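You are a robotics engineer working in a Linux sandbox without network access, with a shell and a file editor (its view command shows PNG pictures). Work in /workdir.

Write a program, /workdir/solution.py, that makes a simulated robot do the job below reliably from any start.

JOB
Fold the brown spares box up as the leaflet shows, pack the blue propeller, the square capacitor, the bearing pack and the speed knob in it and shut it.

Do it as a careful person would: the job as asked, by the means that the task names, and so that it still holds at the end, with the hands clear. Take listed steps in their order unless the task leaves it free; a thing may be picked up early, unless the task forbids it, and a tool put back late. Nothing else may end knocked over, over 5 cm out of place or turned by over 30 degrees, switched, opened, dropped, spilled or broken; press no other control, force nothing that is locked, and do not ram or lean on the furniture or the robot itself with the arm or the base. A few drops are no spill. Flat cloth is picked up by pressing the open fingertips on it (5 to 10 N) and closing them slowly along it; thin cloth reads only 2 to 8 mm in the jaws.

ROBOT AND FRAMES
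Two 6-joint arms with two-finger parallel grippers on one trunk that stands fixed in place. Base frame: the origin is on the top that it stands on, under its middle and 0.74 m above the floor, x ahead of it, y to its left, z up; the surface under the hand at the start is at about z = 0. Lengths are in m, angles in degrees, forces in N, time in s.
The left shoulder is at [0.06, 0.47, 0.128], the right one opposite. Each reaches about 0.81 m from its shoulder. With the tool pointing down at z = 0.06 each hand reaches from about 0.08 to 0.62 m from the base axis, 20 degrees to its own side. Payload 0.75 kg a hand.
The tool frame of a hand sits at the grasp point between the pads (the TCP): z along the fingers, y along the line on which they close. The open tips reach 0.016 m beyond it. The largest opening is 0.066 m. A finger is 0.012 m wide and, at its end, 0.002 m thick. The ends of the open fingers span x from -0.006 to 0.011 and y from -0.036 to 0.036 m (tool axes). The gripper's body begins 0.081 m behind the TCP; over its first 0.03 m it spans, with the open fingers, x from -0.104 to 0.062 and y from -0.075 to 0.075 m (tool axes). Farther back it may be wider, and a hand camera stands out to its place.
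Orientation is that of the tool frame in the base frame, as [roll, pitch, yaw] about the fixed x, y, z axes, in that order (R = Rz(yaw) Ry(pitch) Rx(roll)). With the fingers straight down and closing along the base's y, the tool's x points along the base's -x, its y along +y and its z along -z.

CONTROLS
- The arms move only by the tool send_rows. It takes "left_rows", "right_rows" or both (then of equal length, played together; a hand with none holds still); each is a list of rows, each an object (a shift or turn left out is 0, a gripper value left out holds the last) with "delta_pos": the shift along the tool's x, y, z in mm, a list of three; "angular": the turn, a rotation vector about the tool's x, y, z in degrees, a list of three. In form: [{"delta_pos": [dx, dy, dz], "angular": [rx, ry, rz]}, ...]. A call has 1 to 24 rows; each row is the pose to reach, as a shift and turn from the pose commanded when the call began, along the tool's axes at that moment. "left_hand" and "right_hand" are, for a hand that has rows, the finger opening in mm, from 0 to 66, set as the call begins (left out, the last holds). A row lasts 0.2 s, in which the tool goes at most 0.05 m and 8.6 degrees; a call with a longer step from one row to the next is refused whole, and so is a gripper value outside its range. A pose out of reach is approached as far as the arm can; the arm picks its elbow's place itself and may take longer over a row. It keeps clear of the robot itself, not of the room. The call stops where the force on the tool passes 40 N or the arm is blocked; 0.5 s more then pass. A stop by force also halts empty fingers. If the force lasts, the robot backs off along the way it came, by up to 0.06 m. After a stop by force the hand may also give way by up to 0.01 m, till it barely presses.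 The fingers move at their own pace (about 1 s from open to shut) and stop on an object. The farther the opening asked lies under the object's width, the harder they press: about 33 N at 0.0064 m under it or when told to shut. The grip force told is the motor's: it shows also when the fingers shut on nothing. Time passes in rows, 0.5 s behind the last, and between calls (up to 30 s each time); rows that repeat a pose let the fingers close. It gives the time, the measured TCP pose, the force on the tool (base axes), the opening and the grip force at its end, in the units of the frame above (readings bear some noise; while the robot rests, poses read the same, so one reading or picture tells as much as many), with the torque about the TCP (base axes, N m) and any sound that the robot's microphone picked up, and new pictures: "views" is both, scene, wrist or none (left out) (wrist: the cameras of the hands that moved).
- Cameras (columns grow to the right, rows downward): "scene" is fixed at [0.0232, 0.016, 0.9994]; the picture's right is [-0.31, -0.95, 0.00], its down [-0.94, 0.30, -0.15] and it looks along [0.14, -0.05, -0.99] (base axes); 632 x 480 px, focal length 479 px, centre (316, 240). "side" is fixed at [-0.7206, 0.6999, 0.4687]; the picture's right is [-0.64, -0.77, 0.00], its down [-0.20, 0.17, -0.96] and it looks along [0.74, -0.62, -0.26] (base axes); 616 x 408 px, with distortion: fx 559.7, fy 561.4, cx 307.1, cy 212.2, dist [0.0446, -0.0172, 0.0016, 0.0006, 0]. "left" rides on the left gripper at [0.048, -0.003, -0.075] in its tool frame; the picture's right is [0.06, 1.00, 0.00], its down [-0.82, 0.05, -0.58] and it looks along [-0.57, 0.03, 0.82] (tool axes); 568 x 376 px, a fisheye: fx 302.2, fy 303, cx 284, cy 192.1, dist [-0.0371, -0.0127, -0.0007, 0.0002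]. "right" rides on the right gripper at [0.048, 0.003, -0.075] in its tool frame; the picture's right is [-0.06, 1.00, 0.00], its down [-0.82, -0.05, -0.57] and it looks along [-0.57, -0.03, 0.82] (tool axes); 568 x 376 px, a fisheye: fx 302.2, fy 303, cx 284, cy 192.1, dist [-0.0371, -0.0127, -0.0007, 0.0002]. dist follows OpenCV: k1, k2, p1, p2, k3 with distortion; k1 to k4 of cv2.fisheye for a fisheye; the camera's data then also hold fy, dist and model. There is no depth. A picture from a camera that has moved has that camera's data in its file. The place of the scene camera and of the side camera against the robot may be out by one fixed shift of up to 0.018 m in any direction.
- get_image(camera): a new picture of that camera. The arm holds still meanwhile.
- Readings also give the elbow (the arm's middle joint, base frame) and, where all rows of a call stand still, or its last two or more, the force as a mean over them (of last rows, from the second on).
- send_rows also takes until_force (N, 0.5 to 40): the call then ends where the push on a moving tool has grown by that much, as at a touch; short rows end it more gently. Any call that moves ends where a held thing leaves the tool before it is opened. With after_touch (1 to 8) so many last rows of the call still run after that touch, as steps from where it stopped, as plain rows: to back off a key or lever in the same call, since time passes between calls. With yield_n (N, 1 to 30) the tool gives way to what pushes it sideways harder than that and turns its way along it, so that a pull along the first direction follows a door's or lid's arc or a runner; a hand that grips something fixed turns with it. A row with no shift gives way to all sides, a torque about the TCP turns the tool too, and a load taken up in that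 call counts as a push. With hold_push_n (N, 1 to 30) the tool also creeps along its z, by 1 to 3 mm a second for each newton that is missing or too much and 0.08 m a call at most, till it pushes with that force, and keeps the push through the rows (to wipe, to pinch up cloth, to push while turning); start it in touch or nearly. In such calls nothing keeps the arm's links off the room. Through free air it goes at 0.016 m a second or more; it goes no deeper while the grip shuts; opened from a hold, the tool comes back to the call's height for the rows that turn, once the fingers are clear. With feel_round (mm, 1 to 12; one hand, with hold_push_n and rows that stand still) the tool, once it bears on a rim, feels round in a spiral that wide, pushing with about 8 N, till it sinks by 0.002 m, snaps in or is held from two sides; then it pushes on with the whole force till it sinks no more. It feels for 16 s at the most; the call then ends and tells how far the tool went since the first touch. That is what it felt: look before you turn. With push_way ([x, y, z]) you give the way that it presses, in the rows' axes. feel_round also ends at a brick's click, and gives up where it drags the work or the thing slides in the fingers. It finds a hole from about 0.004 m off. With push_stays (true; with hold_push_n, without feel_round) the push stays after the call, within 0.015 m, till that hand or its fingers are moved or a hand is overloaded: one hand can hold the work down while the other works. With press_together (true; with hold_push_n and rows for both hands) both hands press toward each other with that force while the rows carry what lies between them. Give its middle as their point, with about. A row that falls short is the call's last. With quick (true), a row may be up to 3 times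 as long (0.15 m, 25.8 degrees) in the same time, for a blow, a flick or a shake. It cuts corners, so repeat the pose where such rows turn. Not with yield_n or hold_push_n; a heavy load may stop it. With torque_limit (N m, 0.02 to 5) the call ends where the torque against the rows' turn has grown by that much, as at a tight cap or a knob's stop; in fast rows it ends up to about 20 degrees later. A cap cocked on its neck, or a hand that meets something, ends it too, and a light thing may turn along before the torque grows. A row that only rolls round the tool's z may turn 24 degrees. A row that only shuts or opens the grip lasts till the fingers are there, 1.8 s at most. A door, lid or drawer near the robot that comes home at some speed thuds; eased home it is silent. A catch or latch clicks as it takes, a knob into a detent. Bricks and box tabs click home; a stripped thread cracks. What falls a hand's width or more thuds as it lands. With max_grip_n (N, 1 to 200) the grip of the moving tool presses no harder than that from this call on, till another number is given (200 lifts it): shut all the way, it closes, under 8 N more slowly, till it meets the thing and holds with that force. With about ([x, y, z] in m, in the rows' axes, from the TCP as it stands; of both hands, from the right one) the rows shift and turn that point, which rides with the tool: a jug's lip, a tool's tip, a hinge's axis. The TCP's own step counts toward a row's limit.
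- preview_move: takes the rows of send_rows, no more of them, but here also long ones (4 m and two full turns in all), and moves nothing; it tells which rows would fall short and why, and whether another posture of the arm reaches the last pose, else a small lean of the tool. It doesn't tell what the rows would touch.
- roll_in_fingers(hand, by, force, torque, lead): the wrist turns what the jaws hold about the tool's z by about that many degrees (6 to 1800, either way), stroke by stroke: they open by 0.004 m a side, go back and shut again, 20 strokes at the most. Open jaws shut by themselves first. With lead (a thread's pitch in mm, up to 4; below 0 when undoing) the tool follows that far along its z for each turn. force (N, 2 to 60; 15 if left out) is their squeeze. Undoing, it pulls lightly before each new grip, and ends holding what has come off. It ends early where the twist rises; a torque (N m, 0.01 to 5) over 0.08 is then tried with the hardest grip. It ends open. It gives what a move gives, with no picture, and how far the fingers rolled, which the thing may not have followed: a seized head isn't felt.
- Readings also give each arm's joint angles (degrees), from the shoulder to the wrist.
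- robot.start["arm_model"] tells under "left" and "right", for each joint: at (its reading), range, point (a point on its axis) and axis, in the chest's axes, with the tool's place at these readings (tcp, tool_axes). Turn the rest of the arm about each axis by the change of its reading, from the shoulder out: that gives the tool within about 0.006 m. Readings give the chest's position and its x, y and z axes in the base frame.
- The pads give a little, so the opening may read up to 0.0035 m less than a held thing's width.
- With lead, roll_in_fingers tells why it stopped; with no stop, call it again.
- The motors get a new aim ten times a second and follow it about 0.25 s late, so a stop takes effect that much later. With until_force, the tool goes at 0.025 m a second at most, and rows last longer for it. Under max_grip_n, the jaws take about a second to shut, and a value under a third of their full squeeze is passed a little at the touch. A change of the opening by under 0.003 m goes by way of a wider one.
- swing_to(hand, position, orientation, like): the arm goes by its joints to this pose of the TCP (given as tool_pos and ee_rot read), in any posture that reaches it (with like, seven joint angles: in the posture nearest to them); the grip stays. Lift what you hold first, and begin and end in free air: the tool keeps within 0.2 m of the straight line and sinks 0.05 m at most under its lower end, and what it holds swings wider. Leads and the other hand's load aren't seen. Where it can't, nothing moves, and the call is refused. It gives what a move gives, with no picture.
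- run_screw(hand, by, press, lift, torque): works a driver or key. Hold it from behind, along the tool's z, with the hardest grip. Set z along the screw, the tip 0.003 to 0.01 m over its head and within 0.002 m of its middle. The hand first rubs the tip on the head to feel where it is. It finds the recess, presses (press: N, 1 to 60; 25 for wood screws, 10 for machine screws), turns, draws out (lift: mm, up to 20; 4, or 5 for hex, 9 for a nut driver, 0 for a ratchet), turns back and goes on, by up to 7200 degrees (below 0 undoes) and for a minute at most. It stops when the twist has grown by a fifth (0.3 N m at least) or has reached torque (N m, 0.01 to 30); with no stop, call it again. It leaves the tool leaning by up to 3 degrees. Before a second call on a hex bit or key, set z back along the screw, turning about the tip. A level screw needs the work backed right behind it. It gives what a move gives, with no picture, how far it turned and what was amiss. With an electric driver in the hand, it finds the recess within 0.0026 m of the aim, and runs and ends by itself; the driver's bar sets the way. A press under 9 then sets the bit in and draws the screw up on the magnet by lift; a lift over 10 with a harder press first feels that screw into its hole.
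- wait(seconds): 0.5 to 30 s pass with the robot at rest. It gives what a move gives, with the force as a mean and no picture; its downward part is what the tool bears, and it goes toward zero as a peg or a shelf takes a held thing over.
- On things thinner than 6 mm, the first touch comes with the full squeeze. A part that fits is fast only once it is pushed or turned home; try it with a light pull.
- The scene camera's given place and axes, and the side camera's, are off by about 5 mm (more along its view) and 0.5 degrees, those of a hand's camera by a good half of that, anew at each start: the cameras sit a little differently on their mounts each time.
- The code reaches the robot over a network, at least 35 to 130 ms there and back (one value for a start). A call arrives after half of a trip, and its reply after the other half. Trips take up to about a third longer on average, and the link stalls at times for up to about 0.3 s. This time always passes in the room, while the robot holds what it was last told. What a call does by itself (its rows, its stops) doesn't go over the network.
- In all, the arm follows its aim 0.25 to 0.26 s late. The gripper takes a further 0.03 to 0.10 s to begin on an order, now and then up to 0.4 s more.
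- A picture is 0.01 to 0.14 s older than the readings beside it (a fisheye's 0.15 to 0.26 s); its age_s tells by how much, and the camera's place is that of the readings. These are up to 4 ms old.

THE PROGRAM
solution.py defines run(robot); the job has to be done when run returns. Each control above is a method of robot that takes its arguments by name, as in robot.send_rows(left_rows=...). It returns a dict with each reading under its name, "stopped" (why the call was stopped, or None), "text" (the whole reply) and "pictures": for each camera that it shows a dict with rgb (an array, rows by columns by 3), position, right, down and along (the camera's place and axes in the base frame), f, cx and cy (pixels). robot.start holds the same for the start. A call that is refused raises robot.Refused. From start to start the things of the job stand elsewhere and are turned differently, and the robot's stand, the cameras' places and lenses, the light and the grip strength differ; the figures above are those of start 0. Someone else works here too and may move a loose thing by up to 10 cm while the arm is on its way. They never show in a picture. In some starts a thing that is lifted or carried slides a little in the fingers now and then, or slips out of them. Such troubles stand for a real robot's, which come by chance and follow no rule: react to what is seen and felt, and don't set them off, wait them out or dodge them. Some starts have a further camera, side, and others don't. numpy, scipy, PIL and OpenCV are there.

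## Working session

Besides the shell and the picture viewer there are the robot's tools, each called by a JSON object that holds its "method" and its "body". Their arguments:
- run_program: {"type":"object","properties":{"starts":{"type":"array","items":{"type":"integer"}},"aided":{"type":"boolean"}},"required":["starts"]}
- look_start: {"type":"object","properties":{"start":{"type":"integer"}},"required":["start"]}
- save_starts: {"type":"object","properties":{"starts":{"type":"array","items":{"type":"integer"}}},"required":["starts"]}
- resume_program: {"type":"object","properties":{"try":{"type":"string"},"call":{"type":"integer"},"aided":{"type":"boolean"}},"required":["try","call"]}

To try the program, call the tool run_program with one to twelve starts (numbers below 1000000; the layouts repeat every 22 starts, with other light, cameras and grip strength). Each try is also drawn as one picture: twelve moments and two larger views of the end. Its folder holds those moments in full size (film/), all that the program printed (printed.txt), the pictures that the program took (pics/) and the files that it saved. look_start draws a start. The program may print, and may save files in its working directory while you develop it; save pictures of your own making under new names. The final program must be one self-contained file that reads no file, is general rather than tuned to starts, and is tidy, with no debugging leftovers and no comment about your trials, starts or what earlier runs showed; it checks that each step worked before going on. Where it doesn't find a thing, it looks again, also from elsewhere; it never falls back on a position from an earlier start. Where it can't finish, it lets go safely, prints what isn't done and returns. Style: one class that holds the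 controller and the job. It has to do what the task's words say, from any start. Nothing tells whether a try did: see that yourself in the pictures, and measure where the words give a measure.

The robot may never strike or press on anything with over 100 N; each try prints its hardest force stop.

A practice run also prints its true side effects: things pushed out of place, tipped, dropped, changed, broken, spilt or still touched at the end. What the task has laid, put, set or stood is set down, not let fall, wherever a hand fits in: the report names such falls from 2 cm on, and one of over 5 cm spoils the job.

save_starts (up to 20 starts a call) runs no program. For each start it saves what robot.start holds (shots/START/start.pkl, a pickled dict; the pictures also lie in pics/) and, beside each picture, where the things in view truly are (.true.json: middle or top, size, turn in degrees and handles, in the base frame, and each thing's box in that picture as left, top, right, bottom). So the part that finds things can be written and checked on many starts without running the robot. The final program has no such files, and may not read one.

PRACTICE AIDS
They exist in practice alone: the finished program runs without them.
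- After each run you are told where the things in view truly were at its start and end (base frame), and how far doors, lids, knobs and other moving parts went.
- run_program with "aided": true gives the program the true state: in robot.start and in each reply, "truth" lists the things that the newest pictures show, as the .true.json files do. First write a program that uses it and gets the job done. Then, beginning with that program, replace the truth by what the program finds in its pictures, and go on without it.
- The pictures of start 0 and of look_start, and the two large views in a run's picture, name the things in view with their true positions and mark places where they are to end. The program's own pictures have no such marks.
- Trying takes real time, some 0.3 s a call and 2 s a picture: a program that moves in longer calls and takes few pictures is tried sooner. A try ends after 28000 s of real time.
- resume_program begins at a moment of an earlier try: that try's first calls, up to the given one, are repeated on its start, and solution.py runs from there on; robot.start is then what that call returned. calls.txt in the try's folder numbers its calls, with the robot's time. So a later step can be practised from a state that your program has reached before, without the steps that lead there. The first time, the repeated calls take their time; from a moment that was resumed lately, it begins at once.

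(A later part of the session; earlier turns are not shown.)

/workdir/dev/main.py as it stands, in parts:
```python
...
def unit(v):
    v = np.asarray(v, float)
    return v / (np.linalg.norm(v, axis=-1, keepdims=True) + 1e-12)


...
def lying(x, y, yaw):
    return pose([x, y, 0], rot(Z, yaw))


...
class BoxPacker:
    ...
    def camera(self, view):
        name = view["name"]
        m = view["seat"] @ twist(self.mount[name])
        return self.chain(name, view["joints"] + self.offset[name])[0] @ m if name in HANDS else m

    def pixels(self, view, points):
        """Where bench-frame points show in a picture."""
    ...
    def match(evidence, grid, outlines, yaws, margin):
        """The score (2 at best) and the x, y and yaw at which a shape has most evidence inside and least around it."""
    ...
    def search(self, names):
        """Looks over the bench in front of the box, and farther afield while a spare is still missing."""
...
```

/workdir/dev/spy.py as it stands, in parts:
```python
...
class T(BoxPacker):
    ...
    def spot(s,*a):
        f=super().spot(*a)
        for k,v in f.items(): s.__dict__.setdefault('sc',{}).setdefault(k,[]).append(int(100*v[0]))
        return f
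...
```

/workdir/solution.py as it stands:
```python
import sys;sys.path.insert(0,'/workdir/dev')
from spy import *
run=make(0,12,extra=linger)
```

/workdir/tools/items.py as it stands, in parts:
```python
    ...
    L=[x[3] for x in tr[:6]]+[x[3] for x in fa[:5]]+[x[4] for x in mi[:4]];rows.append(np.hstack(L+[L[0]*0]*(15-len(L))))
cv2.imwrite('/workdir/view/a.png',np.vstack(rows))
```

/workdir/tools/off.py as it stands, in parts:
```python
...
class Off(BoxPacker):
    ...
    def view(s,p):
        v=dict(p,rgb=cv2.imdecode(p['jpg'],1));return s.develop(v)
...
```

```bash
cd /workdir && W=170 tools/a
```

```text
#### 080_start34 0@46 1@95 2@193 3@272 4@327 5@374 6@427 7@492 8@542 9@640 10@666 11@828 12@876  t=1328 real=1027
== END err [0.7 3.5 0.2] FL=85 LID=95 fW=91 nW=91 WT=90 BW=88 nBE=90 fBE=90 fS=90 nS=90
#### 080_start35 0@46 1@113 2@210 3@289 4@344 5@391 6@444 7@509 8@559 9@657 10@683 11@848 12@896  t=1389 real=1091
== END err [ 2.4 -1.1  0.1] fW=91 WT=91 FL=85 fBE=89 nS=90 LID=95 BW=88 fS=90 nBE=89 nW=90
#### 080_start36 0@46 1@113 2@188 3@296 4@351 5@398 6@453 7@518 8@568 9@666 10@692 11@830 12@878  t=1348 real=1069
Trying again, because the ear is not between the fingers [fold_sides:970/fold_side:942/pinch_side:928].
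== END err [1.3 3.  0.4] FL=85 fW=92 WT=91 LID=95 BW=88 nW=92 fBE=93 nBE=93 nS=90 fS=90
#### 080_start37 0@46 1@119 2@194 3@273 4@328 5@375 6@430 7@495 8@545 9@643 10@669 11@890 12@938  t=1404 real=1115
   TEXT 757 ['stopped in row 4 (left hand): the held thing left the tool; the commanded pose is now the '] pares:1229/pack:1214/park:815/carry:768/travel:402 [0.4, -4.2, 
Trying again, because stopped in row 4 (left hand): the held thing left the tool;  [park:815/carry:768/travel:402].
   TEXT 812 ['stopped in row 9 (left hand): the held thing left the tool; the commanded pose is now the '] pack_spares:1229/pack:1221/carry:768/travel:402 [0.3, -4.4, -0.
Trying again, because stopped in row 9 (left hand): the held thing left the tool;  [pack:1221/carry:768/travel:402].
== END err [ 2.  -0.7  0.2] fS=90 fBE=92 BW=88 WT=91 IW=88 fW=89 nS=90 FL=85 LID=95 nW=90
#### 080_start38 0@43 1@168 2@244 3@323 4@378 5@425 6@480 7@545 8@595 9@693 10@719 11@855 12@903  t=1452 real=1097
   TEXT 91 ['stopped (right hand): the held thing left the tool; the commanded pose is now the measured'] bench:829/park:815/carry:768/travel:403/anchor:312 [-0.2, 1.1, -
Trying again, because the bearing pack has slipped out [clear_bench:829/park:815/carry:771].
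== END err [-3.1 -2.6 -0.1] WT=91 fS=90 fBE=90 nS=90 BW=88 nBE=90 fW=91 FL=85 LID=95 nW=92
#### 080_start39 0@43 1@117 2@215 3@324 4@379 5@426 6@480 7@545 8@595 9@693 10@719 11@910 12@958  t=1456 real=1154
   TEXT 236 ['stopped in row 8 (left hand): the held thing left the tool; the commanded pose is now the '] fold_sides:970/fold_side:942/pinch_side:930 [-1.3, 2.6, -0.2] [
Trying again, because stopped in row 8 (left hand): the held thing left the tool;  [fold_sides:970/fold_side:942/pinch_side:930].
== END err [ 4.3 -1.2  0.2] fW=90 FL=85 fBE=89 LID=95 BW=88 nW=91 fS=90 nBE=89 WT=91 nS=90
#### 080_start40 0@43 1@128 2@207 3@286 4@341 5@388 6@442 7@507 8@557 9@655 10@681 11@843 12@891  t=1339 real=1046
== END err [-0.3 -2.4 -0.2] fS=90 WT=91 fBE=89 BW=88 FL=85 fW=89 LID=95 nW=88 nBE=89 nS=90
#### 080_start41 0@43 1@146 2@244 3@353 4@408 5@455 6@511 7@576 8@626 9@724 10@750 11@885 12@933  t=1401 real=1129
   TEXT 305 ['stopped in row 6 (left hand): the held thing left the tool; the commanded pose is now the '] fold_sides:970/fold_side:942/pinch_side:930 [2.5, -3.3, -2.4] [
Trying again, because stopped in row 6 (left hand): the held thing left the tool;  [fold_sides:970/fold_side:942/pinch_side:930].
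== END err [1.2 1.2 0.6] WT=91 IW=88 fS=90 fBE=90 BW=88 nS=90 fW=90 FL=85 LID=95 nW=90 nBE=90
#### 080_start42 0@43 1@134 2@232 3@341 4@396 5@443 6@497 7@562 8@612 9@710 10@736 11@898 12@946  t=1446 real=1104
   TEXT 253 ['stopped in row 10 (left hand): the held thing left the tool; the commanded pose is now the'] fold_sides:970/fold_side:942/pinch_side:930 [-0.8, -0.6, -3.0] 
Trying again, because stopped in row 10 (left hand): the held thing left the tool; [fold_sides:970/fold_side:942/pinch_side:930].
== END err [5.7 2.1 0.3] WT=90 fS=90 fBE=92 BW=88 nS=90 FL=85 fW=91 LID=94 nW=91 nBE=92
#### 080_start43 0@46 1@113 2@210 3@349 4@404 5@451 6@505 7@570 8@620 9@718 10@744 11@1002 12@1050  t=1541 real=1182
   TEXT 231 ['stopped in row 7 (right hand): the held thing left the tool; the commanded pose is now the'] fold_sides:970/fold_side:942/pinch_side:930 [0.8, -0.3, 3.9] [-
Trying again, because stopped in row 7 (right hand): the held thing left the tool; [fold_sides:970/fold_side:942/pinch_side:930].
   TEXT 301 ['stopped in row 9 (right hand): the held thing left the tool; the commanded pose is now the'] fold_sides:970/fold_side:942/pinch_side:930 [-0.7, 1.5, 3.3] [2
Trying again, because stopped in row 9 (right hand): the held thing left the tool; [fold_sides:970/fold_side:942/pinch_side:930].
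Trying again, because the blue propeller is not between the fingers [pack_spares:1229/pack:1216/pick:760].
== END err [ 3.4 -1.4 -0.1] FL=85 LID=95 fW=91 WT=90 BW=88 nW=92 nBE=92 fBE=92 fS=90 nS=90
#### 080_start46 0@46 1@120 2@217 3@326 4@381 5@428 6@483 7@548 8@598 9@696 10@722 11@858 12@906  t=1390 real=1071
Trying again, because the blue propeller is not between the fingers [clear_bench:829/park:814/pick:760].
   TEXT 238 ['stopped in row 9 (right hand): the held thing left the tool; the commanded pose is now the'] fold_sides:970/fold_side:942/pinch_side:930 [-0.6, 1.3, 2.6] [-
Trying again, because stopped in row 9 (right hand): the held thing left the tool; [fold_sides:970/fold_side:942/pinch_side:930].
== END err [ 1.1 -0.3 -0.8] FL=85 WT=91 LID=95 fW=91 fS=90 nW=90 BW=88 nBE=89 nS=90 fBE=89
#### 080_start51 0@43 1@128 2@226 3@305 4@360 5@407 6@463 7@528 8@578 9@676 10@702 11@919 12@967  t=1502 real=1132
Trying again, because the speed knob is not between the fingers [pack_spares:1229/pack:1216/pick:760].
== END err [-0.2  0.9 -0.3] fW=91 fBE=90 LID=95 fS=90 BW=88 nW=92 nBE=90 WT=91 nS=90 FL=85
08:33:30
```

```bash
cd /workdir; cp dev/main.py solution.py
python3 - <<'EOF'
import glob,re,collections,numpy as np
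D=collections.defaultdict(list);S=[]
for f in glob.glob('/workdir/runs/079*/out.txt')+glob.glob('/workdir/runs/080*/out.txt'):
    st=0
    for l in open(f):
        m=re.match(r'== (\d+)',l)
        if m: st=int(m[1])+1
        m=re.search(r'survey \[ *(\d+) +(\d+)\]',l)
        if m:
            D[st,'share'].append(min(int(m[1]),int(m[2])))
            for k,v in re.findall(r'([a-z]+)[-1]*~(-?\d+)',l):
                if int(v)>19 or k in('lid','back'): D[st,k].append(int(v))
        m=re.search(r'card\? (.*) w ([\d.]+)',l)
        if m: D[st,m[1]].append(float(m[2]))
for k in sorted(D): print(k,len(D[k]),np.percentile(D[k],[0,10,50,100]).round(1))
EOF
for s in 43 39 51; do echo "# $s"; sed -n '/^== 10/,/^== 11 /p' runs/080_start$s/out.txt | grep -v -E 'anchor|survey' | tr -s ' ' | cut -c1-120; done
```

```text
(2, 'share') 54 [94. 95. 96. 97.]
(3, 'share') 140 [87. 93. 95. 97.]
(3, 'side') 40 [82.  82.9 83.  85. ]
(4, 'ear') 40 [92. 92. 92. 93.]
(4, 'share') 80 [90. 94. 96. 97.]
(4, 'the ear') 80 [1.7 1.8 1.9 2.1]
(5, 'front') 40 [27.  28.  38.5 49. ]
(5, 'share') 60 [92. 95. 96. 97.]
(5, 'the side') 20 [1.7 1.8 1.9 2.1]
(6, 'front') 40 [36. 37. 63. 91.]
(6, 'rim') 20 [41.  41.9 44.  46. ]
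(6, 'share') 40 [94. 95. 97. 98.]
(6, 'the rolled front wall') 20 [8.1 8.3 8.3 8.6]
(7, 'ear') 40 [92. 92. 92. 93.]
(7, 'share') 80 [93. 96. 97. 98.]
(7, 'the ear') 80 [1.7 1.8 1.9 2.1]
(7, 'the front wall') 40 [8.6 8.6 8.8 9. ]
(8, 'back') 40 [ 0.   1.  20.5 45. ]
(8, 'lid') 40 [-2. -1.  0.  7.]
(8, 'share') 80 [64. 85. 97. 98.]
(8, 'the flap') 20 [1.7 1.8 1.9 2.1]
(8, 'the front wall') 20 [8.6 8.6 8.8 9. ]
(9, 'back') 80 [41. 42. 43. 46.]
(9, 'lid') 80 [-6. -5. -2.  5.]
(9, 'share') 180 [68. 82. 95. 97.]
(9, 'the front wall') 40 [8.6 8.6 8.8 9. ]
(9, 'the wing') 40 [1.7 1.8 1.9 2.1]
(9, 'wing') 40 [88. 91. 92. 94.]
(10, 'back') 40 [30.  30.  36.5 45. ]
(10, 'flap') 20 [71. 75. 78. 82.]
(10, 'lid') 20 [-5.  -4.1 -3.   2. ]
(10, 'share') 40 [92. 95. 96. 97.]
(10, 'the flap') 20 [1.7 1.8 1.9 2. ]
(11, 'share') 96 [93. 95. 96. 96.]
(12, 'back') 20 [84.  85.9 87.  90. ]
(12, 'lid') 40 [90. 90. 92. 94.]
(12, 'share') 60 [67. 89. 95. 97.]
# 43
== 10 fold the flap in @744 t=1141 real=933
752 locate speed knob [ 108. -333. 0.] [168] err [ 4. 3. -2.]
755 locate speed knob [ 108. -334.5 0. ] [169] err [ 4. 1.5 -2. ]
779 locate speed knob [ 130.5 -285. 0. ] [169] err [ 3.5 1. -2. ]
804 locate speed knob [195. -72. 0.] [170] err [7. 2. 1.]
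813 locate square capacitor [ 247.5 -342. 5. ] [165] err [ 3.5 -2. 0. ]
838 locate square capacitor [240. -51. 0.] [172] err [ 6. 0. -2.]
847 locate bearing pack [ 294. -289.5 175. ] [170] err [ 3. -1.5 0. ]
873 locate bearing pack [238.5 -3. 5. ] [166] err [6.5 0. 4. ]
882 locate blue propeller [ 255. -432. 15.] [141] err [ 2. -6. 7.]
Trying again, because the blue propeller is not between the fingers [pack_spares:1229/pack:1216/pick:760].
947 search prop 113/11 [ 1.5 -6.5 7. ]
950 locate blue propeller [ 187.5 -432. 15. ] [110, 27, 27, 27, 108, 86, 27, 27, 27, 46, 113, 140] err [ 1.5 -5. 7. ]
953 locate blue propeller [ 187.5 -432. 15. ] [140] err [ 1.5 -5. 7. ]
977 locate blue propeller [ 216. -328.5 15. ] [141] err [ 4. -5.5 7. ]
1002 locate blue propeller [156. -27. 0.] [150] err [ 6. -3. 3.]
== 11 pack the spares @1002 t=1453 real=1119
# 39
== 10 fold the flap in @719 t=1133 real=941
727 locate speed knob [ 234. -319.5 0. ] [168] err [ 0. -2.5 0. ]
752 locate speed knob [193.5 -72. 0. ] [164] err [ 3.5 -1. -1. ]
761 locate square capacitor [ 67.5 -334.5 0. ] [171] err [ 0.5 -0.5 -3. ]
764 locate square capacitor [ 67.5 -334.5 0. ] [170] err [ 0.5 -0.5 -3. ]
788 locate square capacitor [ 142.5 -291. 0. ] [154] err [ 2.5 -3. -2. ]
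814 locate square capacitor [244.5 -51. 0. ] [169] err [ 3.5 -2. -2. ]
823 locate bearing pack [ 63. -273. 170.] [171] err [ 2. 0. -1.]
848 locate bearing pack [237. -1.5 5. ] [165] err [ 4. -1.5 3. ]
882 search prop 150/5 [ 5.5 -8.5 -6. ]
885 locate blue propeller [ 301.5 -177. 115. ] [27, 150, 133, 27, 78, 148] err [ 5.5 -7. -6. ]
910 locate blue propeller [157.5 -28.5 0. ] [151] err [ 2.5 -3.5 -6. ]
== 11 pack the spares @910 t=1367 real=1087
# 51
== 10 fold the flap in @702 t=1139 real=911
710 locate speed knob [ 148.5 -294. 0. ] [162] err [-2.5 2. 2. ]
Trying again, because the speed knob is not between the fingers [pack_spares:1229/pack:1216/pick:760].
735 locate speed knob [ 94.5 -340.5 0. ] [168, 166] err [-1.5 2.5 -1. ]
738 locate speed knob [ 94.5 -340.5 0. ] [167] err [-1.5 2.5 -1. ]
762 locate speed knob [ 129. -285. 0.] [164] err [-1. 3. 0.]
787 locate speed knob [193.5 -72. 0. ] [165] err [-1.5 4. -2. ]
796 locate square capacitor [ 61.5 -267. 135. ] [167] err [-0.5 2. 1. ]
821 locate square capacitor [240. -51. 0.] [170] err [-1. 3. -1.]
830 locate bearing pack [ 181.5 -354. 25. ] [167] err [-2.5 1. 1. ]
833 locate bearing pack [ 183. -354. 25.] [167] err [-1. 1. 1.]
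857 locate bearing pack [ 153. -294. 25.] [166] err [0. 2. 0.]
882 locate bearing pack [235.5 -3. 5. ] [164] err [-0.5 2. 3. ]
894 locate blue propeller [ 274.5 -310.5 100. ] [142, 148] err [ 0.5 -2.5 -6. ]
919 locate blue propeller [156. -28.5 0. ] [149] err [-4. -1.5 -7. ]
== 11 pack the spares @919 t=1412 real=1067
```

View /workdir/runs/080_start43/film.png

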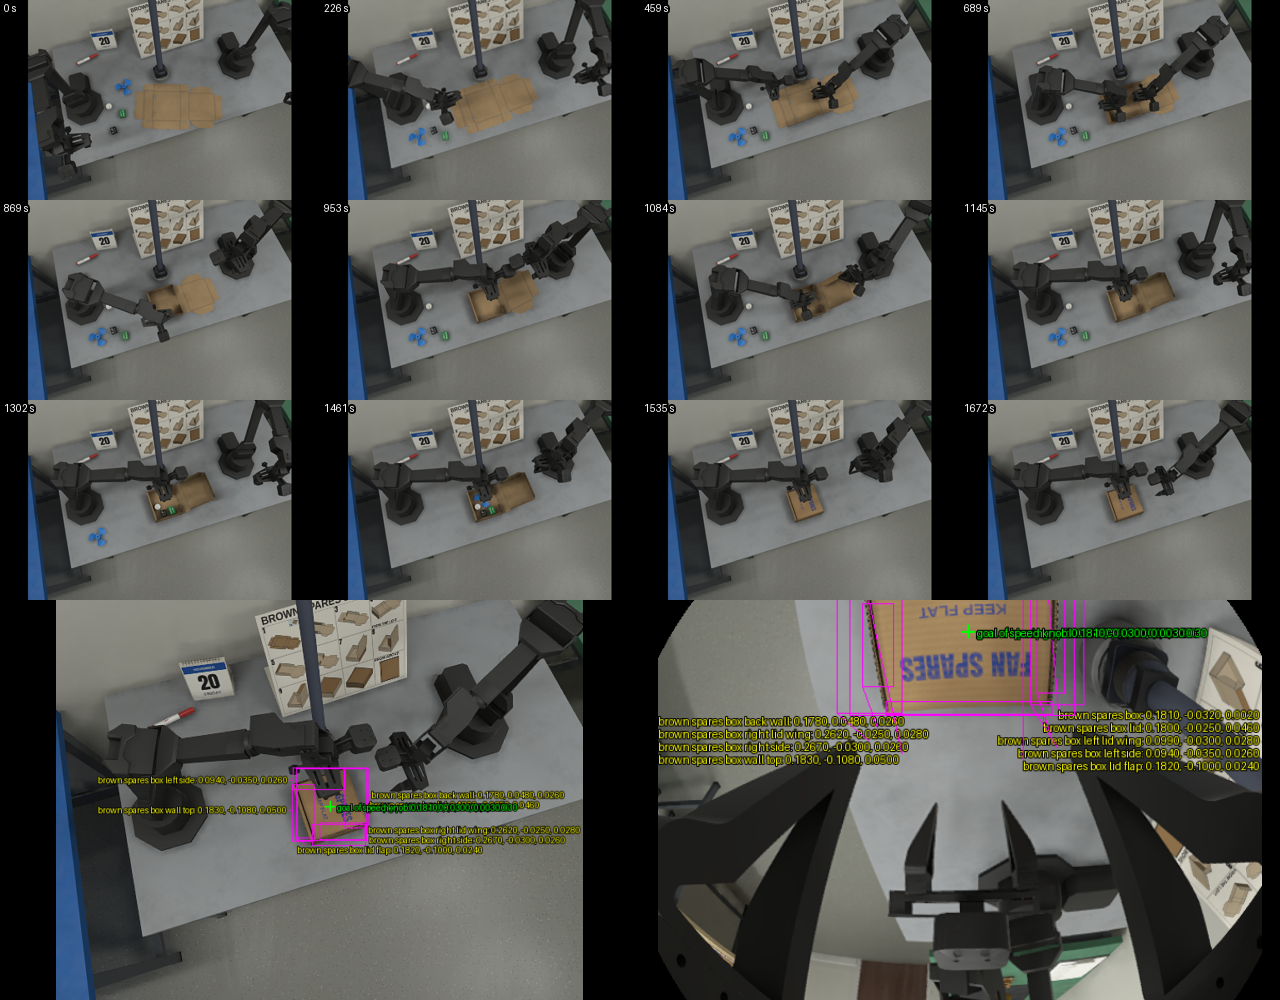

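```bash
cd /workdir && tools/py - <<'EOF'
from off import *
o=Off('080_start43');ims=[]
P=[p for p in o.pics if 883<p['n']<951 and any(w in p['where'] for w in('locate','pick'))]
for p in P[:11]+P[-2:-1]:
    v=o.view(p);C=o.camera(v);T=C@inv(v['seat']);d=T[:3,:3]@unit([-.4,0,1]);c=C[:3,3]-d*C[2,3]/d[2]
    sc,pl=o.spot(v,['blue propeller'],c,220 if 'search' in p['where'] else 170)['blue propeller']
    im=v['rgb'][...,::-1].copy();u=o.pixels(v,at(lying(*pl),np.insert(SPARES['blue propeller']['outline'],2,11,1)))
    cv2.polylines(im,[np.int32(u)],1,(0,255,255),2);cv2.putText(im,'%d %d %s'%(p['n'],sc*100,pl[:2].astype(int)),(5,30),0,1,(0,0,255),2);ims.append(cv2.resize(im,None,fx=.55,fy=.55,interpolation=cv2.INTER_AREA))
cv2.imwrite('view/a.png',np.vstack([np.hstack(ims[i:i+4]) for i in (0,4,8)]))
EOF
```

```text
(no output)
```

View /workdir/view/a.png

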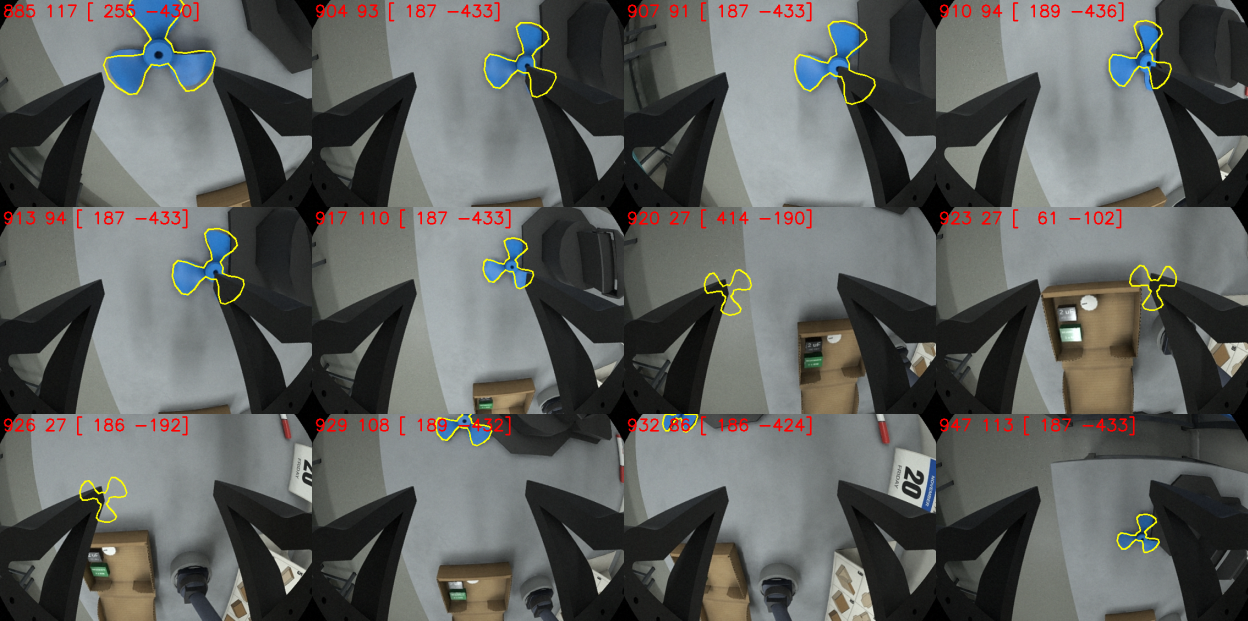

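```bash
cd /workdir && diff dev/main.py solution.py && wc -l dev/main.py
```

```text
1311 dev/main.py
```

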